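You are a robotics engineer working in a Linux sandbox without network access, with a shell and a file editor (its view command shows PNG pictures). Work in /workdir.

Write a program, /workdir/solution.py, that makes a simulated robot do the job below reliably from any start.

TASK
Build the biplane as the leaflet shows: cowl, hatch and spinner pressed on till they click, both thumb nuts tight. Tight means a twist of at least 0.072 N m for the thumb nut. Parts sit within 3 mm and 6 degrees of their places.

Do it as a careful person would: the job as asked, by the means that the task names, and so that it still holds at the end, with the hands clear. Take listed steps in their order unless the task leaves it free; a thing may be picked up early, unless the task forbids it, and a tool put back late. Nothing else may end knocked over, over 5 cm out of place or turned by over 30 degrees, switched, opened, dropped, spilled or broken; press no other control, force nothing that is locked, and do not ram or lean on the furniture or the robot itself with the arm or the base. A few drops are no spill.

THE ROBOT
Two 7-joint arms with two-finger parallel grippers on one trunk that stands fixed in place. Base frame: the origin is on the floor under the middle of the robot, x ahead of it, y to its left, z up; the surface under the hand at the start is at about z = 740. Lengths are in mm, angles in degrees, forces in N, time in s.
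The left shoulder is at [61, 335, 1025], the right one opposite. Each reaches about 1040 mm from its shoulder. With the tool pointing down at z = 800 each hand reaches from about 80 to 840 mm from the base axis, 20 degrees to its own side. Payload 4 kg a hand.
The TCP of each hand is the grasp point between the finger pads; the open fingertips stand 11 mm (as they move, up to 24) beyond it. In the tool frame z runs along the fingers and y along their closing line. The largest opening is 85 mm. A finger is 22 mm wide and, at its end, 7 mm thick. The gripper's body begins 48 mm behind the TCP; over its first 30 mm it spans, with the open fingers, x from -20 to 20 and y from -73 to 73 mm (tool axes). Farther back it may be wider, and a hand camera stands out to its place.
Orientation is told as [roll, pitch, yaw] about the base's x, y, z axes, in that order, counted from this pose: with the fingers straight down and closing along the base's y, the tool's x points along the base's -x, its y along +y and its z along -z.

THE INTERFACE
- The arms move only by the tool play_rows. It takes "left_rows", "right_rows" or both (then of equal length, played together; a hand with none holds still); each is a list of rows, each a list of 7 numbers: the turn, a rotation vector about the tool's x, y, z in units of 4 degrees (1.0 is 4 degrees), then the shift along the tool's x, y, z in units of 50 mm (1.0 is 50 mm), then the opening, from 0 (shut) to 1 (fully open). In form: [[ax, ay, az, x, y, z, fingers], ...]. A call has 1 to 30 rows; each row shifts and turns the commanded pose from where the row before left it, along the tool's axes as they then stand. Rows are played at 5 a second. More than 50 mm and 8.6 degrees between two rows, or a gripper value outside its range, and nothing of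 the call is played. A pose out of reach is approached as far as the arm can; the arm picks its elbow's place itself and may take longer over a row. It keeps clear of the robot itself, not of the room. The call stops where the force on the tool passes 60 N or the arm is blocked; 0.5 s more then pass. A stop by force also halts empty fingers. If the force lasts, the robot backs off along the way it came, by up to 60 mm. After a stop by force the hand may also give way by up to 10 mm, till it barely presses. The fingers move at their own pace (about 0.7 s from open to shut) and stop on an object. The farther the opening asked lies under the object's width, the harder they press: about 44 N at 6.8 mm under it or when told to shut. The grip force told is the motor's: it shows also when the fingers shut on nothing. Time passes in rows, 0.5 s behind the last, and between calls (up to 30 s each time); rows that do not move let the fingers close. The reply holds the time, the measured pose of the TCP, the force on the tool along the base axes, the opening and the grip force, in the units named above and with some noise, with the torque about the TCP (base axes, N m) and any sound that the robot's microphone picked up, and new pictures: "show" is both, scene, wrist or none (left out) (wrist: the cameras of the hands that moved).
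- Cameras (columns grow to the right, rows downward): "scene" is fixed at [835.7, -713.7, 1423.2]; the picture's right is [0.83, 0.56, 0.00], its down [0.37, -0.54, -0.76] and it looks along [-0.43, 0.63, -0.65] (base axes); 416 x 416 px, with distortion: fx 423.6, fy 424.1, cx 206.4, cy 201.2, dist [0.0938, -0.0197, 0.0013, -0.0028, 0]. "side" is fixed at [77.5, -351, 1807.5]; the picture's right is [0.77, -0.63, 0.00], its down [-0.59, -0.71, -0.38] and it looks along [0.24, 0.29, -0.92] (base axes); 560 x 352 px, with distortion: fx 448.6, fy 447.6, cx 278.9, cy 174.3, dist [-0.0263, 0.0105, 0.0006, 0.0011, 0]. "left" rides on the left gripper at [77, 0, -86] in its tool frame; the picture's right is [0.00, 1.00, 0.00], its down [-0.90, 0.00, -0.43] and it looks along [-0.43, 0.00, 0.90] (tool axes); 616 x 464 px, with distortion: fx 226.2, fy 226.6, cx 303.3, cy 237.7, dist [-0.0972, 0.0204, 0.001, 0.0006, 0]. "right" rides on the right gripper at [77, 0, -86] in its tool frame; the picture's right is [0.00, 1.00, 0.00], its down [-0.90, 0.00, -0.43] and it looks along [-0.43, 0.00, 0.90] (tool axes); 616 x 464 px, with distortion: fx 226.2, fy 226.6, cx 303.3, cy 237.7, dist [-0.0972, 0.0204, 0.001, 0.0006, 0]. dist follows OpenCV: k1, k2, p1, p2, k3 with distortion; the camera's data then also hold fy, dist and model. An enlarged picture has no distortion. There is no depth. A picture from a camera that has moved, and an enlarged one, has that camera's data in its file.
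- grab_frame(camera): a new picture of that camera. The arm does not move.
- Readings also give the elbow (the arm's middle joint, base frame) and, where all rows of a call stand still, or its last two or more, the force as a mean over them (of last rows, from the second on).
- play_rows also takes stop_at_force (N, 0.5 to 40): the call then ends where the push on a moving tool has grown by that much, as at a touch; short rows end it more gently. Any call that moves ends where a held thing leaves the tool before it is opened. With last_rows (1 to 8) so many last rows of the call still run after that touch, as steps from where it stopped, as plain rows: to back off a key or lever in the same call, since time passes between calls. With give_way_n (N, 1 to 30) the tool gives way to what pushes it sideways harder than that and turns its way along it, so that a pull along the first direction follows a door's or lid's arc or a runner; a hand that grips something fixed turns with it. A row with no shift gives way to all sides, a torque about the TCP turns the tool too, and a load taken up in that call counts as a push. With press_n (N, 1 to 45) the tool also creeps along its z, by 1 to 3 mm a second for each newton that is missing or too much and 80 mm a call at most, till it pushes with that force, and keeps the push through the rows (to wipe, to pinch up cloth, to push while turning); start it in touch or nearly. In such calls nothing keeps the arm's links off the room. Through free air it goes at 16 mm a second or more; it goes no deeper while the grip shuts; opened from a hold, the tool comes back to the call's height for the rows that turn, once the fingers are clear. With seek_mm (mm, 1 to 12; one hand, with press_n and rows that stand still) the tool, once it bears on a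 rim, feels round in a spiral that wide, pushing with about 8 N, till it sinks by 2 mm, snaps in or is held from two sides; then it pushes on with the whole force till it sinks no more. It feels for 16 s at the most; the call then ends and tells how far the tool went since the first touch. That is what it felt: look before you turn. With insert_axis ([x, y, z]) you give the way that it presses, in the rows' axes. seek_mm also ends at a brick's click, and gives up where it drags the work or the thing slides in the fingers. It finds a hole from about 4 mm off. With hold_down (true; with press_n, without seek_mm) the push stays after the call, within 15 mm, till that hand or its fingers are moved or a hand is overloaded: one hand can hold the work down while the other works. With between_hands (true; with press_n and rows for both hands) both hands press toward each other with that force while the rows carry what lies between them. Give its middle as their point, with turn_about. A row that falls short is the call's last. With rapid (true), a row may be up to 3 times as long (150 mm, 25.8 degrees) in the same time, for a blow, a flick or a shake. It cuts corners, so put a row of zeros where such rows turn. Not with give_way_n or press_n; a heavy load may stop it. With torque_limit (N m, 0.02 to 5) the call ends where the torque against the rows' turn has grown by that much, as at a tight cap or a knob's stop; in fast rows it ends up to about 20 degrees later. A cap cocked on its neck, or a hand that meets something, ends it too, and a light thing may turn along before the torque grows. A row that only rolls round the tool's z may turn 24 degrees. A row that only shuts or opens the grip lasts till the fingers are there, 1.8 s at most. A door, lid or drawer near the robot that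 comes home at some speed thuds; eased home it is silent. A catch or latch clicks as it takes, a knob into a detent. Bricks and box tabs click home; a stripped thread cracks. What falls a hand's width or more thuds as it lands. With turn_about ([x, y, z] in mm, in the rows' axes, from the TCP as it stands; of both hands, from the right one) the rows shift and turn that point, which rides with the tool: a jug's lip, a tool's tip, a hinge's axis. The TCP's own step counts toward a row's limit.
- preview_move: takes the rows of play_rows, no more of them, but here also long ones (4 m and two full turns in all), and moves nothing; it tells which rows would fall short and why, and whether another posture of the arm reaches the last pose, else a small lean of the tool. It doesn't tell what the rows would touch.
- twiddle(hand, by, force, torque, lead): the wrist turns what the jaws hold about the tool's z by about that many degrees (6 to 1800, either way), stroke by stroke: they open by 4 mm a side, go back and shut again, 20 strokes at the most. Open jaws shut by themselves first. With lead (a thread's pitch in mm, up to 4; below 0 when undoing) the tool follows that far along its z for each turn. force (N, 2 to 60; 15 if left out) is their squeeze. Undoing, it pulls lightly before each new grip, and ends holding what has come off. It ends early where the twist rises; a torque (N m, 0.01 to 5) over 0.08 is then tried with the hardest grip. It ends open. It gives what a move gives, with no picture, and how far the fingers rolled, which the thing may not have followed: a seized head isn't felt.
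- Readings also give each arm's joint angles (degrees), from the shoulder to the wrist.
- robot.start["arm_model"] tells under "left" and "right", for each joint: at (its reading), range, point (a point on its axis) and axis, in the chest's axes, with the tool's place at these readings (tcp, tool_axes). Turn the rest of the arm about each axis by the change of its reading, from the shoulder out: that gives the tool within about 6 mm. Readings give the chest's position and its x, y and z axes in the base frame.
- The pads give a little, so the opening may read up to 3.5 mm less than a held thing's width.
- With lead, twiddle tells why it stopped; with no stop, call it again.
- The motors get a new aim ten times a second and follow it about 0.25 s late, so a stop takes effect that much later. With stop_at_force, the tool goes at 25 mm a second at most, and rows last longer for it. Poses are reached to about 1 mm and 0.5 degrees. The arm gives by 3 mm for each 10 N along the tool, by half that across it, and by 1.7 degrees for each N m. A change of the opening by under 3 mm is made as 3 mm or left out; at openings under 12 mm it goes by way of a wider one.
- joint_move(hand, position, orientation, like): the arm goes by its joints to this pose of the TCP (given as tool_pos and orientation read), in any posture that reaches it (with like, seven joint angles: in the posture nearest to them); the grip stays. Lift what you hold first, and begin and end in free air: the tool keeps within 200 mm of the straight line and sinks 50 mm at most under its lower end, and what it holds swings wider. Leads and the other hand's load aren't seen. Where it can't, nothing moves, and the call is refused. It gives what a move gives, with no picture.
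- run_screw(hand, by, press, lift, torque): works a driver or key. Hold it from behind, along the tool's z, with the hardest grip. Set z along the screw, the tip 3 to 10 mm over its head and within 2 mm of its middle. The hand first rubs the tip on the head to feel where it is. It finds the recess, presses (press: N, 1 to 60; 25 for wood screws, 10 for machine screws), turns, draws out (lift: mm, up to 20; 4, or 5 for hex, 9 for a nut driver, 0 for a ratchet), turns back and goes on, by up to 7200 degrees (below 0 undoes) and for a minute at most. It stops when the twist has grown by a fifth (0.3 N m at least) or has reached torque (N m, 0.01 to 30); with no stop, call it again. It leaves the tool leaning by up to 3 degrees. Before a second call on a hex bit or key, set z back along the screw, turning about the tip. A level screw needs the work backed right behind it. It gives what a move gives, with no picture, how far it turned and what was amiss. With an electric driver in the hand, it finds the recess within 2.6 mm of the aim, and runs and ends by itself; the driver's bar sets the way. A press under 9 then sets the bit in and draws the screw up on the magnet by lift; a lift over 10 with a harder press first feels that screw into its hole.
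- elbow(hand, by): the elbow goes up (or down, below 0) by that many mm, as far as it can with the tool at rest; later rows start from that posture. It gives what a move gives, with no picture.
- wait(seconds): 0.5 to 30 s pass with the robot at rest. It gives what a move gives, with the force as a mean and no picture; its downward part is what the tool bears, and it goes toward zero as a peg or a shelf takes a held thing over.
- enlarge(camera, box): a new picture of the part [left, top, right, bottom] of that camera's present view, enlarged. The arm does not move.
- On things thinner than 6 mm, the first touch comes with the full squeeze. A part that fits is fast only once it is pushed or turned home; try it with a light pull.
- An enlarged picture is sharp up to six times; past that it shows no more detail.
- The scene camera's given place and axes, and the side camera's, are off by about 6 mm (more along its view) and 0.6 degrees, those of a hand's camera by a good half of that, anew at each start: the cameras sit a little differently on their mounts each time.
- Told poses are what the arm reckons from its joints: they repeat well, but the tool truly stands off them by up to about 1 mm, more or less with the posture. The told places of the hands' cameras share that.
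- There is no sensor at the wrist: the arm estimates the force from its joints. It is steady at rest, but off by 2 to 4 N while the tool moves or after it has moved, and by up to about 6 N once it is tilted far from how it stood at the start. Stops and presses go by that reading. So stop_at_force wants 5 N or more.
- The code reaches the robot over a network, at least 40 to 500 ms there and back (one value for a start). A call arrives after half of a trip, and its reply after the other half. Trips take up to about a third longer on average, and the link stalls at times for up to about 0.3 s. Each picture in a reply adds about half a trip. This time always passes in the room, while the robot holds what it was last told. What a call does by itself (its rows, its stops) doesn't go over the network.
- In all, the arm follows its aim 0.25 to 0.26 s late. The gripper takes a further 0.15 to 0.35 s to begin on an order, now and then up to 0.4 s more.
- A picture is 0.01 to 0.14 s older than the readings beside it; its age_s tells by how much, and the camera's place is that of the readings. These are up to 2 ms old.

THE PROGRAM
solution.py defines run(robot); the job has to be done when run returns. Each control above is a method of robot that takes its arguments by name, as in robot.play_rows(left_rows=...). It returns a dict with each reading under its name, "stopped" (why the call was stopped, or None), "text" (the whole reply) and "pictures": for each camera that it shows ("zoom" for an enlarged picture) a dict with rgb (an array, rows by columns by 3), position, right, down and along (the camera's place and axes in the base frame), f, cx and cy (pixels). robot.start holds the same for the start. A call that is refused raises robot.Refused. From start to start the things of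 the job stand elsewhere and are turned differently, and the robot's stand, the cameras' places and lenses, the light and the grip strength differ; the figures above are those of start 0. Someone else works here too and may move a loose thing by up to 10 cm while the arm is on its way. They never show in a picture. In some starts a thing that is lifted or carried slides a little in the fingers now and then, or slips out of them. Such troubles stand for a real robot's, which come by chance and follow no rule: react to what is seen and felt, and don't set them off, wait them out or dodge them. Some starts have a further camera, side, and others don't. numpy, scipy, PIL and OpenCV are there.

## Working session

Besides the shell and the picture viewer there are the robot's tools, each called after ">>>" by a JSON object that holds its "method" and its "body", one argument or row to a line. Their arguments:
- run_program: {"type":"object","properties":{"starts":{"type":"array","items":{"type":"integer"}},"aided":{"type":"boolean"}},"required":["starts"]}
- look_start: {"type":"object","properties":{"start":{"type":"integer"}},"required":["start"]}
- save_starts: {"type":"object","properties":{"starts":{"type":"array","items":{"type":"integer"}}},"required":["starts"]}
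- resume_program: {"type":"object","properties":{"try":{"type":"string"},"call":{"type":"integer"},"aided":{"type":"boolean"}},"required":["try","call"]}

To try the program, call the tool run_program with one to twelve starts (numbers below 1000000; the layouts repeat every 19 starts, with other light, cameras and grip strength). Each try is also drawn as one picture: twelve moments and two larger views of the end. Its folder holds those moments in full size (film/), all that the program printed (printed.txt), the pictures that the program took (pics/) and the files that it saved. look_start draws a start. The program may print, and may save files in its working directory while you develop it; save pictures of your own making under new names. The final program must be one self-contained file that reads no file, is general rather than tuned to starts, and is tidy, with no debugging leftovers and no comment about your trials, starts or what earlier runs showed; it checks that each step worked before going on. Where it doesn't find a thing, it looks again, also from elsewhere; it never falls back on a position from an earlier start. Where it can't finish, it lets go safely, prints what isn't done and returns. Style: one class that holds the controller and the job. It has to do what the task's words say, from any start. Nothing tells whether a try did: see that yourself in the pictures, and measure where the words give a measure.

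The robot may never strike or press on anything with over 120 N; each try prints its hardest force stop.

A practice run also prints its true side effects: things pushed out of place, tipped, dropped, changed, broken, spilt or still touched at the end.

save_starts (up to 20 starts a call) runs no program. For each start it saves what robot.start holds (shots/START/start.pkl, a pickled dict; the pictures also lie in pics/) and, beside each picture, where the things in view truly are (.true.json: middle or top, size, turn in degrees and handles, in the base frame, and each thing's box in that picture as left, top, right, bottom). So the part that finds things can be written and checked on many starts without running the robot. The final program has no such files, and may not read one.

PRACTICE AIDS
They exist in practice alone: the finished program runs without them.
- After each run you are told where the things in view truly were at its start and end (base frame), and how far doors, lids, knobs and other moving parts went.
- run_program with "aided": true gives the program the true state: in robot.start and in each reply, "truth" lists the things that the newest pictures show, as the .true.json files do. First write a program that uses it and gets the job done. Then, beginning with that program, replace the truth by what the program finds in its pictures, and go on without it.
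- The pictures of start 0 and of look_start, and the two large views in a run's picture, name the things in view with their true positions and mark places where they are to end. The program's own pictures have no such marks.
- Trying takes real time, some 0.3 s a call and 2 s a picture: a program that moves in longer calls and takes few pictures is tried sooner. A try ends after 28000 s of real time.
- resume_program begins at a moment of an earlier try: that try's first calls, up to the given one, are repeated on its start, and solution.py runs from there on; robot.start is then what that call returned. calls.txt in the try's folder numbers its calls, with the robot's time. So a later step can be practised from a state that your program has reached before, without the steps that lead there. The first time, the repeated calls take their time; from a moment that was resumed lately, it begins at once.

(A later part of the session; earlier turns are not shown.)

>>> {"method": "run_program", "body": {
  "starts": [285,290,277,295,279,287,274,278,280,292,275,289]
}}

```text
start 285: the program ran to its end; ended at 1632 s after 827 calls; force stops 0; side effects: none; picture: runs/065_start285/film.png
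truly, at the start (base frame, mm): lower wing middle [543.0, 232.0, 768.0], turned -90.0 degrees; lower wing middle [463.0, -361.0, 768.0], turned -90.0 degrees; wing strut middle [476.0, 70.0, 799.0], turned -90.0 degrees; wing strut middle [476.0, -200.0, 799.0], turned -90.0 degrees; upper wing middle [543.0, -305.0, 768.0], turned -90.0 degrees; tailplane middle [464.0, 240.0, 766.0], turned -90.0 degrees; tail fin middle [545.0, 114.0, 781.0], turned -90.0 degrees; micro receiver middle [249.0, 130.0, 762.0], turned 160.0 degrees; two-cell battery middle [358.0, -392.0, 764.0], turned -167.0 degrees; nose motor middle [337.0, 170.0, 768.0], turned -90.0 degrees; small propeller middle [359.0, 270.0, 782.0], turned -90.0 degrees; thumb nut middle [276.0, -262.0, 758.0], turned 121.0 degrees; thumb nut middle [285.0, -307.0, 758.0], turned 47.0 degrees; top cowl middle [555.0, 23.0, 761.0], turned -97.0 degrees; canopy hatch middle [378.0, -231.0, 766.0], turned -68.0 degrees; spinner cone middle [319.0, -405.0, 781.0], turned -90.0 degrees
truly, at the end (base frame, mm): lower wing middle [383.0, 14.0, 779.0], turned -89.0 degrees; lower wing middle [386.0, -139.0, 780.0], turned -89.0 degrees; wing strut middle [378.0, 46.0, 822.0], turned -89.0 degrees; wing strut middle [381.0, -171.0, 822.0], turned -89.0 degrees; upper wing middle [385.0, -63.0, 868.0], turned -89.0 degrees; tailplane middle [543.0, -60.0, 814.0], turned -90.0 degrees; tail fin middle [548.0, -60.0, 834.0], turned -89.0 degrees; micro receiver middle [341.0, -63.0, 815.0], turned 91.0 degrees; two-cell battery middle [444.0, -62.0, 813.0], turned 91.0 degrees; nose motor middle [300.0, -63.0, 796.0], turned -89.0 degrees; small propeller middle [288.0, -63.0, 795.0], turned -89.0 degrees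; thumb nut middle [379.0, -38.0, 878.0], turned 101.0 degrees; thumb nut middle [380.0, -86.0, 879.0], turned -7.0 degrees; top cowl middle [340.0, -63.0, 821.0], turned 91.0 degrees; canopy hatch middle [443.0, -62.0, 826.0], turned -89.0 degrees; spinner cone middle [275.0, -64.0, 795.0], turned -89.0 degrees
/workdir/runs/065_start285
battery: the battery lies askew in the fingers
The biplane is built.

start 290: the program ran to its end; ended at 41 s after 54 calls; force stops 0; side effects: none; picture: runs/065_start290/film.png
truly, at the start (base frame, mm): lower wing middle [543.0, 331.0, 768.0], turned -90.0 degrees; lower wing middle [463.0, -261.0, 768.0], turned -90.0 degrees; wing strut middle [476.0, 170.0, 799.0], turned -90.0 degrees; wing strut middle [476.0, -100.0, 799.0], turned -90.0 degrees; upper wing middle [543.0, -205.0, 768.0], turned -90.0 degrees; tailplane middle [464.0, 340.0, 766.0], turned -90.0 degrees; tail fin middle [546.0, 214.0, 781.0], turned -90.0 degrees; micro receiver middle [246.0, 133.0, 762.0], turned -151.0 degrees; two-cell battery middle [348.0, -123.0, 764.0], turned -121.0 degrees; nose motor middle [337.0, 270.0, 768.0], turned -90.0 degrees; small propeller middle [359.0, 370.0, 782.0], turned -90.0 degrees; thumb nut middle [297.0, -298.0, 758.0], turned -140.0 degrees; thumb nut middle [253.0, -305.0, 758.0], turned 144.0 degrees; top cowl middle [274.0, 286.0, 761.0], turned 4.0 degrees; canopy hatch middle [248.0, -225.0, 766.0], turned -142.0 degrees; spinner cone middle [319.0, -305.0, 781.0], turned -90.0 degrees
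truly, at the end (base frame, mm): lower wing middle [543.0, 331.0, 768.0], turned -90.0 degrees; lower wing middle [463.0, -261.0, 768.0], turned -90.0 degrees; wing strut middle [476.0, 170.0, 799.0], turned -90.0 degrees; wing strut middle [476.0, -100.0, 799.0], turned -90.0 degrees; upper wing middle [543.0, -205.0, 768.0], turned -90.0 degrees; tailplane middle [464.0, 340.0, 766.0], turned -90.0 degrees; tail fin middle [546.0, 214.0, 781.0], turned -90.0 degrees; micro receiver middle [246.0, 133.0, 762.0], turned -151.0 degrees; two-cell battery middle [348.0, -123.0, 764.0], turned -121.0 degrees; nose motor middle [337.0, 270.0, 768.0], turned -90.0 degrees; small propeller middle [359.0, 370.0, 782.0], turned -90.0 degrees; thumb nut middle [297.0, -298.0, 758.0], turned -140.0 degrees; thumb nut middle [253.0, -305.0, 758.0], turned 144.0 degrees; top cowl middle [274.0, 286.0, 761.0], turned 4.0 degrees; canopy hatch middle [248.0, -225.0, 766.0], turned -142.0 degrees; spinner cone middle [319.0, -305.0, 781.0], turned -90.0 degrees
/workdir/runs/065_start290
prepare: the board is not to be found
prepare: the board is not to be found
prepare: the board is not to be found
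Not done: battery, receiver, hatch, cowl, motor, propeller, spinner, tailplane, fin, left wing, right wing, left strut, right strut, upper wing, left nut, right nut

start 277: the program ran to its end; ended at 2205 s after 997 calls; force stops 0; side effects: none; picture: runs/065_start277/film.png
truly, at the start (base frame, mm): lower wing middle [543.0, 332.0, 768.0], turned -90.0 degrees; lower wing middle [463.0, -261.0, 768.0], turned -90.0 degrees; wing strut middle [476.0, 170.0, 799.0], turned -90.0 degrees; wing strut middle [476.0, -100.0, 799.0], turned -90.0 degrees; upper wing middle [543.0, -205.0, 768.0], turned -90.0 degrees; tailplane middle [464.0, 340.0, 766.0], turned -90.0 degrees; tail fin middle [545.0, 214.0, 781.0], turned -90.0 degrees; micro receiver middle [402.0, 363.0, 762.0], turned -84.0 degrees; two-cell battery middle [277.0, -244.0, 764.0], turned 69.0 degrees; nose motor middle [337.0, 270.0, 768.0], turned -90.0 degrees; small propeller middle [359.0, 370.0, 782.0], turned -90.0 degrees; thumb nut middle [200.0, -291.0, 746.0], turned 159.0 degrees; thumb nut middle [383.0, -107.0, 758.0], turned -26.0 degrees; top cowl middle [265.0, 174.0, 761.0], turned -17.0 degrees; canopy hatch middle [282.0, -177.0, 766.0], turned 115.0 degrees; spinner cone middle [319.0, -305.0, 781.0], turned -90.0 degrees
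truly, at the end (base frame, mm): lower wing middle [386.0, 113.0, 779.0], turned -90.0 degrees; lower wing middle [386.0, -40.0, 779.0], turned -90.0 degrees; wing strut middle [381.0, 146.0, 822.0], turned -90.0 degrees; wing strut middle [382.0, -72.0, 822.0], turned -90.0 degrees; upper wing middle [386.0, 37.0, 868.0], turned -90.0 degrees; tailplane middle [544.0, 37.0, 814.0], turned -90.0 degrees; tail fin middle [549.0, 37.0, 834.0], turned -90.0 degrees; micro receiver middle [341.0, 37.0, 815.0], turned 90.0 degrees; two-cell battery middle [445.0, 37.0, 813.0], turned -90.0 degrees; nose motor middle [301.0, 37.0, 796.0], turned -90.0 degrees; small propeller middle [289.0, 37.0, 795.0], turned -90.0 degrees; thumb nut middle [380.0, 13.0, 878.0], turned -67.0 degrees; thumb nut middle [380.0, 61.0, 878.0], turned -87.0 degrees; top cowl middle [341.0, 37.0, 821.0], turned -90.0 degrees; canopy hatch middle [444.0, 37.0, 826.0], turned 90.0 degrees; spinner cone middle [276.0, 37.0, 795.0], turned -90.0 degrees
/workdir/runs/065_start277
receiver: the receiver slipped out of the fingers
spinner: the spinner is unclear in the fingers
The biplane is built.

start 295: the program ran to its end; ended at 1552 s after 817 calls; force stops 0; side effects: none; picture: runs/065_start295/film.png
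truly, at the start (base frame, mm): lower wing middle [743.0, 332.0, 768.0], turned -90.0 degrees; lower wing middle [663.0, -261.0, 768.0], turned -90.0 degrees; wing strut middle [676.0, 170.0, 799.0], turned -90.0 degrees; wing strut middle [676.0, -100.0, 799.0], turned -90.0 degrees; upper wing middle [743.0, -205.0, 768.0], turned -90.0 degrees; tailplane middle [664.0, 340.0, 766.0], turned -90.0 degrees; tail fin middle [745.0, 214.0, 781.0], turned -90.0 degrees; micro receiver middle [453.0, 335.0, 762.0], turned -71.0 degrees; two-cell battery middle [544.0, -219.0, 764.0], turned 99.0 degrees; nose motor middle [537.0, 270.0, 768.0], turned -90.0 degrees; small propeller middle [559.0, 370.0, 782.0], turned -90.0 degrees; thumb nut middle [490.0, -198.0, 758.0], turned -64.0 degrees; thumb nut middle [453.0, -116.0, 758.0], turned -145.0 degrees; top cowl middle [439.0, -34.0, 761.0], turned -14.0 degrees; canopy hatch middle [436.0, -276.0, 766.0], turned -14.0 degrees; spinner cone middle [519.0, -305.0, 781.0], turned -90.0 degrees
truly, at the end (base frame, mm): lower wing middle [583.0, 113.0, 779.0], turned -89.0 degrees; lower wing middle [585.0, -40.0, 779.0], turned -90.0 degrees; wing strut middle [578.0, 146.0, 822.0], turned -89.0 degrees; wing strut middle [580.0, -72.0, 822.0], turned -89.0 degrees; upper wing middle [584.0, 38.0, 868.0], turned -89.0 degrees; tailplane middle [742.0, 38.0, 814.0], turned -90.0 degrees; tail fin middle [747.0, 38.0, 834.0], turned -90.0 degrees; micro receiver middle [540.0, 37.0, 815.0], turned -90.0 degrees; two-cell battery middle [643.0, 37.0, 813.0], turned 90.0 degrees; nose motor middle [500.0, 37.0, 796.0], turned -90.0 degrees; small propeller middle [488.0, 37.0, 795.0], turned -90.0 degrees; thumb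 nut middle [579.0, 13.0, 878.0], turned -139.0 degrees; thumb nut middle [579.0, 61.0, 878.0], turned -165.0 degrees; top cowl middle [540.0, 37.0, 821.0], turned -90.0 degrees; canopy hatch middle [643.0, 37.0, 826.0], turned -90.0 degrees; spinner cone middle [475.0, 37.0, 795.0], turned -90.0 degrees
/workdir/runs/065_start295
The biplane is built.

start 279: the program ran to its end; ended at 1906 s after 968 calls; force stops 0; side effects: none; picture: runs/065_start279/film.png
truly, at the start (base frame, mm): lower wing middle [593.0, 431.0, 768.0], turned -90.0 degrees; lower wing middle [513.0, -161.0, 768.0], turned -90.0 degrees; wing strut middle [526.0, 270.0, 799.0], turned -90.0 degrees; wing strut middle [526.0, 0.0, 799.0], turned -90.0 degrees; upper wing middle [593.0, -105.0, 768.0], turned -90.0 degrees; tailplane middle [514.0, 440.0, 766.0], turned -90.0 degrees; tail fin middle [596.0, 314.0, 781.0], turned -90.0 degrees; micro receiver middle [449.0, 505.0, 762.0], turned -3.0 degrees; two-cell battery middle [282.0, -143.0, 764.0], turned 24.0 degrees; nose motor middle [387.0, 370.0, 768.0], turned -90.0 degrees; small propeller middle [409.0, 470.0, 782.0], turned -90.0 degrees; thumb nut middle [470.0, -50.0, 758.0], turned 123.0 degrees; thumb nut middle [378.0, -171.0, 758.0], turned -134.0 degrees; top cowl middle [344.0, 490.0, 761.0], turned -51.0 degrees; canopy hatch middle [375.0, -83.0, 766.0], turned -177.0 degrees; spinner cone middle [369.0, -205.0, 781.0], turned -90.0 degrees
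truly, at the end (base frame, mm): lower wing middle [435.0, 214.0, 779.0], turned -90.0 degrees; lower wing middle [437.0, 61.0, 780.0], turned -89.0 degrees; wing strut middle [431.0, 246.0, 822.0], turned -89.0 degrees; wing strut middle [432.0, 29.0, 824.0], turned -89.0 degrees; upper wing middle [437.0, 138.0, 868.0], turned -89.0 degrees; tailplane middle [594.0, 138.0, 815.0], turned -90.0 degrees; tail fin middle [599.0, 139.0, 835.0], turned -90.0 degrees; micro receiver middle [392.0, 138.0, 816.0], turned -90.0 degrees; two-cell battery middle [495.0, 138.0, 813.0], turned -90.0 degrees; nose motor middle [351.0, 137.0, 796.0], turned -90.0 degrees; small propeller middle [340.0, 137.0, 796.0], turned -90.0 degrees; thumb nut middle [431.0, 114.0, 879.0], turned 101.0 degrees; thumb nut middle [431.0, 162.0, 879.0], turned 129.0 degrees; top cowl middle [392.0, 137.0, 822.0], turned -89.0 degrees; canopy hatch middle [495.0, 138.0, 826.0], turned -90.0 degrees; spinner cone middle [326.0, 137.0, 796.0], turned -90.0 degrees
/workdir/runs/065_start279
hatch: the hatch slipped out of the fingers
tailplane: the tailplane slipped out of the fingers
The biplane is built.

start 287: the program ran to its end; ended at 1774 s after 841 calls; force stops 0; side effects: none; picture: runs/065_start287/film.png
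truly, at the start (base frame, mm): lower wing middle [593.0, 232.0, 768.0], turned -90.0 degrees; lower wing middle [513.0, -361.0, 768.0], turned -90.0 degrees; wing strut middle [526.0, 70.0, 799.0], turned -90.0 degrees; wing strut middle [526.0, -200.0, 799.0], turned -90.0 degrees; upper wing middle [593.0, -305.0, 768.0], turned -90.0 degrees; tailplane middle [514.0, 240.0, 766.0], turned -90.0 degrees; tail fin middle [595.0, 114.0, 781.0], turned -90.0 degrees; micro receiver middle [464.0, 243.0, 762.0], turned -99.0 degrees; two-cell battery middle [445.0, -238.0, 764.0], turned 111.0 degrees; nose motor middle [387.0, 170.0, 768.0], turned -90.0 degrees; small propeller middle [409.0, 270.0, 782.0], turned -90.0 degrees; thumb nut middle [500.0, -244.0, 758.0], turned 62.0 degrees; thumb nut middle [295.0, -221.0, 758.0], turned 51.0 degrees; top cowl middle [525.0, 143.0, 761.0], turned -97.0 degrees; canopy hatch middle [326.0, -342.0, 766.0], turned -170.0 degrees; spinner cone middle [369.0, -405.0, 781.0], turned -90.0 degrees
truly, at the end (base frame, mm): lower wing middle [434.0, 14.0, 779.0], turned -90.0 degrees; lower wing middle [435.0, -140.0, 779.0], turned -90.0 degrees; wing strut middle [429.0, 46.0, 822.0], turned -90.0 degrees; wing strut middle [430.0, -172.0, 822.0], turned -90.0 degrees; upper wing middle [435.0, -63.0, 868.0], turned -90.0 degrees; tailplane middle [592.0, -62.0, 814.0], turned -90.0 degrees; tail fin middle [598.0, -62.0, 834.0], turned -90.0 degrees; micro receiver middle [391.0, -64.0, 815.0], turned 90.0 degrees; two-cell battery middle [494.0, -63.0, 813.0], turned 91.0 degrees; nose motor middle [350.0, -64.0, 796.0], turned -89.0 degrees; small propeller middle [338.0, -65.0, 795.0], turned -90.0 degrees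; thumb nut middle [430.0, -87.0, 878.0], turned -70.0 degrees; thumb nut middle [429.0, -39.0, 878.0], turned 134.0 degrees; top cowl middle [390.0, -64.0, 821.0], turned 91.0 degrees; canopy hatch middle [493.0, -63.0, 826.0], turned 90.0 degrees; spinner cone middle [325.0, -65.0, 795.0], turned -89.0 degrees
/workdir/runs/065_start287
hatch: the hatch is not where it was
The biplane is built.

start 274: the program ran to its end; ended at 1385 s after 742 calls; force stops 0; side effects: none; picture: runs/065_start274/film.png
truly, at the start (base frame, mm): lower wing middle [643.0, 331.0, 768.0], turned -90.0 degrees; lower wing middle [563.0, -261.0, 768.0], turned -90.0 degrees; wing strut middle [576.0, 170.0, 799.0], turned -90.0 degrees; wing strut middle [576.0, -100.0, 799.0], turned -90.0 degrees; upper wing middle [643.0, -205.0, 768.0], turned -90.0 degrees; tailplane middle [564.0, 340.0, 766.0], turned -90.0 degrees; tail fin middle [646.0, 214.0, 781.0], turned -90.0 degrees; micro receiver middle [331.0, 244.0, 762.0], turned 57.0 degrees; two-cell battery middle [378.0, -260.0, 764.0], turned 170.0 degrees; nose motor middle [437.0, 270.0, 768.0], turned -90.0 degrees; small propeller middle [459.0, 370.0, 782.0], turned -90.0 degrees; thumb nut middle [369.0, -129.0, 758.0], turned -152.0 degrees; thumb nut middle [510.0, -143.0, 758.0], turned -171.0 degrees; top cowl middle [370.0, 189.0, 761.0], turned -66.0 degrees; canopy hatch middle [450.0, -110.0, 766.0], turned -63.0 degrees; spinner cone middle [419.0, -305.0, 781.0], turned -90.0 degrees
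truly, at the end (base frame, mm): lower wing middle [643.0, 331.0, 768.0], turned -90.0 degrees; lower wing middle [563.0, -261.0, 768.0], turned -90.0 degrees; wing strut middle [576.0, 170.0, 799.0], turned -90.0 degrees; wing strut middle [576.0, -100.0, 799.0], turned -90.0 degrees; upper wing middle [643.0, -205.0, 768.0], turned -90.0 degrees; tailplane middle [564.0, 340.0, 766.0], turned -90.0 degrees; tail fin middle [646.0, 214.0, 781.0], turned -90.0 degrees; micro receiver middle [445.0, -3.0, 815.0], turned -81.0 degrees; two-cell battery middle [546.0, 13.0, 813.0], turned 99.0 degrees; nose motor middle [404.0, -9.0, 796.0], turned -81.0 degrees; small propeller middle [392.0, -11.0, 795.0], turned -81.0 degrees; thumb nut middle [369.0, -129.0, 758.0], turned -152.0 degrees; thumb nut middle [510.0, -143.0, 758.0], turned -171.0 degrees; top cowl middle [444.0, -2.0, 821.0], turned -81.0 degrees; canopy hatch middle [546.0, 14.0, 826.0], turned -81.0 degrees; spinner cone middle [380.0, -13.0, 795.0], turned -81.0 degrees
/workdir/runs/065_start274
spinner: the spinner is not where it was
spinner: the motor is not to be seen in its place
spinner: the motor is not to be seen in its place
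spinner: the motor is not to be seen in its place
spinner: the motor is not to be seen in its place
spinner: the motor is not to be seen in its place
spinner: the motor is not to be seen in its place
spinner: the motor is not to be seen in its place
spinner: the motor is not to be seen in its place
spinner: the motor is not to be seen in its place
spinner: 'too many troubles'
spinner: 'too many troubles'
spinner: 'too many troubles'
spinner: 'too many troubles'
spinner: 'too many troubles'
spinner: 'too many troubles'
spinner: 'too many troubles'
spinner: 'too many troubles'
spinner: 'too many troubles'
spinner: 'too many troubles'
Not done: spinner, tailplane, fin, left wing, right wing, left strut, right strut, upper wing, left nut, right nut

start 278: the program ran to its end; ended at 1999 s after 878 calls; force stops 0; side effects: none; picture: runs/065_start278/film.png
truly, at the start (base frame, mm): lower wing middle [593.0, 282.0, 768.0], turned -90.0 degrees; lower wing middle [513.0, -311.0, 768.0], turned -90.0 degrees; wing strut middle [526.0, 120.0, 799.0], turned -90.0 degrees; wing strut middle [526.0, -150.0, 799.0], turned -90.0 degrees; upper wing middle [593.0, -255.0, 768.0], turned -90.0 degrees; tailplane middle [514.0, 290.0, 766.0], turned -90.0 degrees; tail fin middle [595.0, 164.0, 781.0], turned -90.0 degrees; micro receiver middle [317.0, 114.0, 762.0], turned 171.0 degrees; two-cell battery middle [514.0, -193.0, 764.0], turned -141.0 degrees; nose motor middle [387.0, 220.0, 768.0], turned -90.0 degrees; small propeller middle [409.0, 320.0, 782.0], turned -90.0 degrees; thumb nut middle [413.0, -210.0, 758.0], turned 132.0 degrees; thumb nut middle [309.0, -355.0, 758.0], turned -85.0 degrees; top cowl middle [360.0, 337.0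, 761.0], turned 149.0 degrees; canopy hatch middle [416.0, -271.0, 766.0], turned -121.0 degrees; spinner cone middle [369.0, -355.0, 781.0], turned -90.0 degrees
truly, at the end (base frame, mm): lower wing middle [435.0, 63.0, 779.0], turned -90.0 degrees; lower wing middle [436.0, -90.0, 779.0], turned -90.0 degrees; wing strut middle [431.0, 95.0, 822.0], turned -90.0 degrees; wing strut middle [431.0, -122.0, 822.0], turned -90.0 degrees; upper wing middle [436.0, -14.0, 868.0], turned -90.0 degrees; tailplane middle [594.0, -14.0, 814.0], turned -90.0 degrees; tail fin middle [599.0, -14.0, 834.0], turned -90.0 degrees; micro receiver middle [392.0, -13.0, 815.0], turned 90.0 degrees; two-cell battery middle [495.0, -13.0, 813.0], turned 90.0 degrees; nose motor middle [351.0, -13.0, 796.0], turned -90.0 degrees; small propeller middle [339.0, -13.0, 795.0], turned -90.0 degrees; thumb nut middle [430.0, -37.0, 878.0], turned 28.0 degrees; thumb nut middle [430.0, 11.0, 878.0], turned -98.0 degrees; top cowl middle [391.0, -14.0, 821.0], turned 91.0 degrees; canopy hatch middle [494.0, -13.0, 826.0], turned 90.0 degrees; spinner cone middle [326.0, -13.0, 795.0], turned -90.0 degrees
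/workdir/runs/065_start278
tailplane: the tailplane slipped out of the fingers
left wing: the fingers missed the right nut
The biplane is built.

start 280: the program ran to its end; ended at 1693 s after 817 calls; force stops 0; side effects: none; picture: runs/065_start280/film.png
truly, at the start (base frame, mm): lower wing middle [593.0, 331.0, 768.0], turned -90.0 degrees; lower wing middle [513.0, -261.0, 768.0], turned -90.0 degrees; wing strut middle [526.0, 170.0, 799.0], turned -90.0 degrees; wing strut middle [526.0, -100.0, 799.0], turned -90.0 degrees; upper wing middle [593.0, -205.0, 768.0], turned -90.0 degrees; tailplane middle [514.0, 340.0, 766.0], turned -90.0 degrees; tail fin middle [596.0, 214.0, 781.0], turned -90.0 degrees; micro receiver middle [378.0, 366.0, 762.0], turned -38.0 degrees; two-cell battery middle [435.0, -254.0, 764.0], turned 97.0 degrees; nose motor middle [387.0, 270.0, 768.0], turned -90.0 degrees; small propeller middle [409.0, 370.0, 782.0], turned -90.0 degrees; thumb nut middle [396.0, -166.0, 758.0], turned -56.0 degrees; thumb nut middle [334.0, -235.0, 758.0], turned -109.0 degrees; top cowl middle [326.0, 93.0, 761.0], turned 0.0 degrees; canopy hatch middle [328.0, -175.0, 766.0], turned 111.0 degrees; spinner cone middle [369.0, -305.0, 781.0], turned -90.0 degrees
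truly, at the end (base frame, mm): lower wing middle [435.0, 111.0, 779.0], turned -90.0 degrees; lower wing middle [434.0, -42.0, 779.0], turned -90.0 degrees; wing strut middle [430.0, 143.0, 822.0], turned -90.0 degrees; wing strut middle [430.0, -74.0, 822.0], turned -90.0 degrees; upper wing middle [434.0, 34.0, 868.0], turned -90.0 degrees; tailplane middle [593.0, 33.0, 814.0], turned -90.0 degrees; tail fin middle [598.0, 33.0, 834.0], turned -90.0 degrees; micro receiver middle [391.0, 35.0, 815.0], turned -91.0 degrees; two-cell battery middle [494.0, 34.0, 813.0], turned 89.0 degrees; nose motor middle [350.0, 35.0, 796.0], turned -90.0 degrees; small propeller middle [338.0, 35.0, 795.0], turned -90.0 degrees; thumb nut middle [429.0, 10.0, 878.0], turned 75.0 degrees; thumb nut middle [430.0, 58.0, 878.0], turned -98.0 degrees; top cowl middle [390.0, 35.0, 821.0], turned 90.0 degrees; canopy hatch middle [493.0, 34.0, 826.0], turned 89.0 degrees; spinner cone middle [325.0, 35.0, 795.0], turned -91.0 degrees
/workdir/runs/065_start280
The biplane is built.

start 292: the program ran to its end; ended at 1884 s after 909 calls; force stops 0; side effects: none; picture: runs/065_start292/film.png
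truly, at the start (base frame, mm): lower wing middle [593.0, 382.0, 768.0], turned -90.0 degrees; lower wing middle [513.0, -211.0, 768.0], turned -90.0 degrees; wing strut middle [526.0, 220.0, 799.0], turned -90.0 degrees; wing strut middle [526.0, -50.0, 799.0], turned -90.0 degrees; upper wing middle [593.0, -155.0, 768.0], turned -90.0 degrees; tailplane middle [514.0, 390.0, 766.0], turned -90.0 degrees; tail fin middle [595.0, 264.0, 781.0], turned -90.0 degrees; micro receiver middle [325.0, 185.0, 762.0], turned -71.0 degrees; two-cell battery middle [302.0, -80.0, 764.0], turned -29.0 degrees; nose motor middle [387.0, 320.0, 768.0], turned -90.0 degrees; small propeller middle [409.0, 420.0, 782.0], turned -90.0 degrees; thumb nut middle [299.0, -235.0, 758.0], turned -162.0 degrees; thumb nut middle [676.0, -175.0, 746.0], turned -81.0 degrees; top cowl middle [436.0, 500.0, 760.0], turned -30.0 degrees; canopy hatch middle [319.0, -184.0, 766.0], turned -97.0 degrees; spinner cone middle [369.0, -255.0, 781.0], turned -90.0 degrees
truly, at the end (base frame, mm): lower wing middle [435.0, 162.0, 779.0], turned -90.0 degrees; lower wing middle [436.0, 8.0, 780.0], turned -90.0 degrees; wing strut middle [429.0, 194.0, 822.0], turned -89.0 degrees; wing strut middle [431.0, -24.0, 823.0], turned -89.0 degrees; upper wing middle [435.0, 85.0, 868.0], turned -89.0 degrees; tailplane middle [593.0, 86.0, 815.0], turned -90.0 degrees; tail fin middle [598.0, 86.0, 834.0], turned -90.0 degrees; micro receiver middle [391.0, 85.0, 815.0], turned -89.0 degrees; two-cell battery middle [494.0, 85.0, 813.0], turned -90.0 degrees; nose motor middle [350.0, 84.0, 796.0], turned -89.0 degrees; small propeller middle [338.0, 84.0, 795.0], turned -89.0 degrees; thumb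 nut middle [430.0, 109.0, 878.0], turned -36.0 degrees; thumb nut middle [430.0, 61.0, 879.0], turned 29.0 degrees; top cowl middle [391.0, 85.0, 821.0], turned 90.0 degrees; canopy hatch middle [494.0, 85.0, 826.0], turned 90.0 degrees; spinner cone middle [325.0, 84.0, 795.0], turned -89.0 degrees
/workdir/runs/065_start292
The biplane is built.

start 275: the program ran to its end; ended at 1678 s after 785 calls; force stops 0; side effects: none; picture: runs/065_start275/film.png
truly, at the start (base frame, mm): lower wing middle [593.0, 232.0, 768.0], turned -90.0 degrees; lower wing middle [513.0, -361.0, 768.0], turned -90.0 degrees; wing strut middle [526.0, 70.0, 799.0], turned -90.0 degrees; wing strut middle [526.0, -200.0, 799.0], turned -90.0 degrees; upper wing middle [593.0, -305.0, 768.0], turned -90.0 degrees; tailplane middle [514.0, 240.0, 766.0], turned -90.0 degrees; tail fin middle [595.0, 114.0, 781.0], turned -90.0 degrees; micro receiver middle [468.0, 250.0, 762.0], turned 85.0 degrees; two-cell battery middle [422.0, -212.0, 764.0], turned 170.0 degrees; nose motor middle [387.0, 170.0, 768.0], turned -90.0 degrees; small propeller middle [409.0, 270.0, 782.0], turned -90.0 degrees; thumb nut middle [309.0, -252.0, 758.0], turned -141.0 degrees; thumb nut middle [302.0, -340.0, 758.0], turned 157.0 degrees; top cowl middle [412.0, 328.0, 761.0], turned 35.0 degrees; canopy hatch middle [445.0, -277.0, 766.0], turned 15.0 degrees; spinner cone middle [369.0, -405.0, 781.0], turned -90.0 degrees
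truly, at the end (base frame, mm): lower wing middle [434.0, 13.0, 779.0], turned -90.0 degrees; lower wing middle [434.0, -140.0, 779.0], turned -90.0 degrees; wing strut middle [429.0, 45.0, 822.0], turned -90.0 degrees; wing strut middle [429.0, -172.0, 822.0], turned -90.0 degrees; upper wing middle [434.0, -63.0, 868.0], turned -90.0 degrees; tailplane middle [592.0, -65.0, 814.0], turned -91.0 degrees; tail fin middle [597.0, -64.0, 834.0], turned -90.0 degrees; micro receiver middle [390.0, -63.0, 815.0], turned -90.0 degrees; two-cell battery middle [493.0, -64.0, 813.0], turned 90.0 degrees; nose motor middle [349.0, -63.0, 796.0], turned -90.0 degrees; small propeller middle [337.0, -63.0, 795.0], turned -90.0 degrees; thumb nut middle [429.0, -40.0, 878.0], turned -155.0 degrees; thumb nut middle [429.0, -88.0, 878.0], turned -132.0 degrees; top cowl middle [390.0, -63.0, 821.0], turned -90.0 degrees; canopy hatch middle [493.0, -64.0, 826.0], turned -90.0 degrees; spinner cone middle [324.0, -63.0, 795.0], turned -90.0 degrees
/workdir/runs/065_start275
The biplane is built.

start 289: the program ran to its end; ended at 1901 s after 952 calls; force stops 0; side effects: none; picture: runs/065_start289/film.png
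truly, at the start (base frame, mm): lower wing middle [593.0, 431.0, 768.0], turned -90.0 degrees; lower wing middle [513.0, -161.0, 768.0], turned -90.0 degrees; wing strut middle [526.0, 270.0, 799.0], turned -90.0 degrees; wing strut middle [526.0, 0.0, 799.0], turned -90.0 degrees; upper wing middle [593.0, -105.0, 768.0], turned -90.0 degrees; tailplane middle [514.0, 440.0, 766.0], turned -90.0 degrees; tail fin middle [596.0, 314.0, 781.0], turned -90.0 degrees; micro receiver middle [279.0, 226.0, 762.0], turned -15.0 degrees; two-cell battery middle [423.0, -78.0, 764.0], turned 139.0 degrees; nose motor middle [387.0, 370.0, 768.0], turned -90.0 degrees; small propeller middle [409.0, 470.0, 782.0], turned -90.0 degrees; thumb nut middle [252.0, -63.0, 746.0], turned 169.0 degrees; thumb nut middle [469.0, -48.0, 758.0], turned -7.0 degrees; top cowl middle [447.0, 533.0, 761.0], turned -117.0 degrees; canopy hatch middle [317.0, -166.0, 766.0], turned 100.0 degrees; spinner cone middle [369.0, -205.0, 781.0], turned -90.0 degrees
truly, at the end (base frame, mm): lower wing middle [433.0, 213.0, 779.0], turned -90.0 degrees; lower wing middle [434.0, 60.0, 779.0], turned -90.0 degrees; wing strut middle [428.0, 245.0, 822.0], turned -90.0 degrees; wing strut middle [429.0, 28.0, 822.0], turned -90.0 degrees; upper wing middle [433.0, 137.0, 868.0], turned -90.0 degrees; tailplane middle [591.0, 136.0, 814.0], turned -90.0 degrees; tail fin middle [597.0, 136.0, 834.0], turned -90.0 degrees; micro receiver middle [390.0, 136.0, 815.0], turned -90.0 degrees; two-cell battery middle [492.0, 136.0, 813.0], turned 90.0 degrees; nose motor middle [349.0, 136.0, 796.0], turned -90.0 degrees; small propeller middle [337.0, 136.0, 795.0], turned -90.0 degrees; thumb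 nut middle [429.0, 112.0, 878.0], turned 47.0 degrees; thumb nut middle [429.0, 160.0, 878.0], turned -76.0 degrees; top cowl middle [390.0, 136.0, 821.0], turned 90.0 degrees; canopy hatch middle [493.0, 136.0, 826.0], turned 90.0 degrees; spinner cone middle [324.0, 136.0, 795.0], turned -90.0 degrees
/workdir/runs/065_start289
fin: the tailplane is not to be seen in its place
The biplane is built.
```

```bash
cd /workdir; for r in runs/065_*; do echo $r $(grep ROLL $r/log.txt | awk '{print $4}' | tr '\n' ' ') $(grep -o "prop[0-9]* motor.*" $r/log.txt | sed 's/np.float64//g' | awk '{print $3,$4}' | tr -d '[](),' | tr '\n' ';'); done; cat runs/065_start290/log.txt | cut -c1-150 | head -20; ls runs/065_start290 runs/065_start290/pics | head -50; sed -n 1,125p src/d_search.py
```

```text
runs/065_start274
runs/065_start275 -7.44 -1.62 0.98 0.8;0.97 0.71;
runs/065_start277 7.64 1.6 0.97 0.74;0.96 0.75;
runs/065_start278 -7.25 -0.19 0.94 0.68;0.98 0.71;
runs/065_start279 -8.03 -1.02 0.94 0.76;0.93 0.73;
runs/065_start280 -6.81 1.16 0.94 0.69;0.97 0.76;
runs/065_start285 7.2 1.73 0.94 0.72;0.98 0.77;
runs/065_start287 -7.72 -1.36 0.96 0.72;0.95 0.78;
runs/065_start289 -7.79 -1.05 0.92 0.63;0.94 0.67;
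runs/065_start290
runs/065_start292 7.48 1.38 0.98 0.7;0.97 0.74;
runs/065_start295 8.06 4.14 -0.27 0.94 0.69;0.95 0.76;0.98 0.74;
[40s c54] CHECKPOINT end call 54 real 27 cpu 4
runs/065_start290:
calls.txt
film
film.png
log.txt
pics
printed.txt
solution.py
state_54.pkl
wide.pkl

runs/065_start290/pics:
000_left.json
000_left.png
000_right.json
000_right.png
000_scene.json
000_scene.png
000_side.json
000_side.png
005_left.json
005_left.png
006_right.json
006_right.png
012_left.json
012_left.png
013_right.json
013_right.png
019_left.json
019_left.png
020_right.json
020_right.png
025_left.json
025_left.png
026_right.json
026_right.png
032_left.json
032_left.png
033_right.json
033_right.png
039_left.json
039_left.png
040_right.json
040_right.png
046_left.json
046_left.png
047_right.json
047_right.png
053_left.json
053_left.png

    # ------------------------------------------------------------------- finding parts that lie loose

    def ground(self, points):
        """The height of the mat or the table under points."""
        return self.board[2, 3] + TABLE_Z * (beyond_mat(apply(inv(self.board), points)) > 0)

    def landing(self, start, way):
        """The point on a falling line that is just over the first thing it meets."""
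        for height in range(136, 0, -8):
            point = start + np.multiply(way, min(0, self.board[2, 3] + height - start[2]) / way[2])
            if clearance([point - (0, 0, 8)], self.scene(), 1) < 0:
                break
        return point

    def nearer_hands(self, point, name=None):
        """The hands, the one on a point's side first; for a part that goes far to one side, the one on that."""
        seat = middle_at(name, PARTS[name].seat)[1] if name else 0
        side = seat if abs(seat) > 50 else point[1] - self.board[1, 3] / 2
        return sorted(HANDS, key=lambda hand: -HANDS[hand] * side)

    def rays(self, view, pixels):
        """The directions of pixels in their camera's frame, one unit deep."""
        fx, fy, cx, cy, distortion = view.lens
        matrix = np.array([[fx, 0, cx], [0, fy, cy], [0, 0, 1]])
        flat = cv2.undistortPoints(np.array(pixels, float).reshape(-1, 1, 2), matrix, distortion)[:, 0]
        return np.c_[flat, np.ones(len(flat))]

    def tints(self, view):
        """For each pixel the nearest of the TINTS, or "bare" for the table and the board with its lettering
        and its wooden rim.  The mat and the table are the measure of the light."""
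        logs = np.log(cv2.GaussianBlur(view.rgb, (0, 0), 0.6) + 4)
        colours, size = logs[..., ::2] - logs[..., 1:2], logs.shape[1::-1]
        rows, columns = np.mgrid[2:size[1]:4, 2:size[0]:4]
        eye = inv(self.board) @ self.eye(view)
        rays = self.rays(view, np.dstack([columns, rows])).reshape(*rows.shape, 3) @ eye[:3, :3].T
        on_mat, on_table = (cv2.resize(eye[:3, 3] + rays * (z - eye[2, 3]) / np.minimum(rays[..., 2:], -0.1), size)
                            for z in (0, TABLE_Z))
        outside = beyond_mat(on_mat)
        free = (outside < 25) & (self.silhouettes(view, self.scene() + view.hands, 2) == 0)
        free |= not free.any()
        cast = np.median((colours - np.where(outside[..., None] < 0, TINTS["mat"], TINTS["table"]))[free], axis=0)
        tints = np.array(list(TINTS))[norm(colours[:, :, None] - cast - list(TINTS.values()), axis=3).argmin(axis=2)]
        pale = logs[..., 1] > np.median(logs[free, 1]) - 0.15
        lettering = (np.abs(on_mat[..., :2] - (-134, 318)) < (12, 84)).all(axis=2) & pale
        rim = (outside > -3) & (beyond_mat(on_table) < 3)
        return np.where((tints == "mat") & (outside < 14) | (tints == "table") & (outside > -8)
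                        | (tints == "wood") & (rim | lettering) | (tints == "grey") & lettering, "bare", tints)

    def evidence(self, view, name):
        """For each pixel how much it speaks for a part or, below 0, against it."""
        tints, (sought, _, further) = self.tints(view), PARTS[name].shape.tints.partition("|")
        free = self.silhouettes(view, view.hands, 2) == 0
        top = cv2.morphologyEx(((tints == "bare") & free).astype(np.uint8), cv2.MORPH_OPEN, np.ones((9, 9), np.uint8))
        if top.any():
            cv2.fillConvexPoly(top, cv2.convexHull(cv2.findNonZero(top)), 1)
        weights = np.where((tints == "bare") & ("mat" not in sought), -1, -0.4)
        for tint in (sought + further).split():
            known = self.silhouettes(view, [thing for thing in self.scene() if tint in thing[0].tints.split()], 1.5)
            weights = np.where(tints == tint, (1 - known) * top * (1 if tint in sought else 0.4), weights)
        return (weights * free).astype(np.float32)

    def candidates(self, view, name):
        """The places that a picture from high above suggests for a part, the likeliest first."""
        eye, found, mask = self.eye(view), [], (self.evidence(view, name) == 1).astype(np.uint8)
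        for operation in (cv2.MORPH_OPEN, cv2.MORPH_CLOSE):
            mask = cv2.morphologyEx(mask, operation, cv2.getStructuringElement(cv2.MORPH_ELLIPSE, (3, 3)))
        for outline in cv2.findContours(mask, cv2.RETR_EXTERNAL, cv2.CHAIN_APPROX_NONE)[0]:
            centre, radius = cv2.minEnclosingCircle(outline)
            rays = self.rays(view, [centre, np.add(centre, (radius, 0)), np.add(centre, (0, radius))]) @ eye[:3, :3].T
            if radius < 2 or rays[:, 2].max() > -0.2:
                continue
            spot = self.landing(eye[:3, 3], rays[0])
            points = rays * (spot - eye[:3, 3])[2] / rays[:, 2:]
            size = 2 * norm(points[1:] - points[0], axis=1).min() / size_of(name)
            outside = max(beyond_mat(apply(inv(self.board), spot)), 0)
            if 0.35 < size < 1.6 and outside < 160:
                found.append((abs(np.log(size)) + outside / 100, spot))
        return [spot for _, spot in sorted(found, key=lambda entry: entry[0])]

    def matches(self, sights, name, turns, spot, reach):
        """For each of these turns the pose within reach of a spot in which a part's silhouettes cover most of
        the evidence in the (view, evidence) sights.  Gives the merits and the poses, best first."""
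        size, half = size_of(name), 32
        bodies = [body - middle_of(name) for body in PARTS[name].shape.bodies]
        corners, breaks = np.concatenate(bodies), np.cumsum([len(body) for body in bodies])[:-1]
        steps, height = np.linspace(-reach, reach, 29), spot[2] - self.ground(spot)
        heights = np.linspace(max(0, height - 45), height + 25 + size / 3, 28)
        places = np.stack(np.meshgrid(spot[0] + steps, spot[1] + steps, heights), axis=-1).reshape(-1, 3)
        slack, heights = heights[1] - heights[0], places[:, 2].copy()
        perch = self.landing(spot + (0, 0, 150), DOWNWARD)[2] - 4 - self.ground(spot)      # it may lie on something
        places[:, 2] += self.ground(places)
        windows, found, astray = [], [], 150 * (norm(places - spot, axis=1) / size) ** 2
        for view, evidence in sights:
            centre, scale = self.project(view, spot), 48 * norm(spot - view.camera[:3, 3]) / size / view.lens[0]
            cells = np.rint((self.project(view, places) - centre) * scale).astype(int)
            margin = min(np.abs(cells).max(), 70)
            warp = np.c_[np.eye(2) * scale, half + margin - centre * scale]
            smooth = cv2.GaussianBlur(evidence, (0, 0), 0.5 / scale)
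            window = cv2.warpAffine(smooth, warp, (2 * (half + margin) + 1,) * 2)
            windows.append((view, centre, scale, window, np.clip(cells + margin, 0, 2 * margin) @ (1, 2 * margin + 1)))
        for turn in turns:
            points = corners @ turn.T
            afloat = heights + points[:, 2].min()
            merit = -np.maximum(np.minimum(afloat, np.abs(afloat - perch) + 5), -30 * (afloat + slack)) - astray
            for view, centre, scale, window, cells in windows:
                outline = np.zeros((4 * half + 2,) * 2, np.float32)
                pixels = (self.project(view, spot + points) - centre) * scale + half + 0.25
                for body in np.split(np.rint(pixels * 32).astype(np.int32), breaks):
                    cv2.fillConvexPoly(outline, cv2.convexHull(body), 1, shift=4)
                outline = cv2.resize(outline, None, fx=0.5, fy=0.5, interpolation=cv2.INTER_AREA)
                merit += cv2.matchTemplate(window, outline, cv2.TM_CCORR).ravel()[cells]
            pose = frame(*places[merit.argmax()])
            pose[:3, :3] = turn
            found.append((merit.max(), pose @ frame(*-middle_of(name))))
        return [pose for _, pose in sorted(found, key=lambda entry: -entry[0])]

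    @staticmethod
    def distinct(name, poses, count):
        """The first few poses that are turned differently."""
        chosen = []
        for pose in poses[:400]:
            if len(chosen) < count and all(turn_between(name, pose, known) > 20 for known in chosen):
                chosen.append(pose)
        return chosen
```

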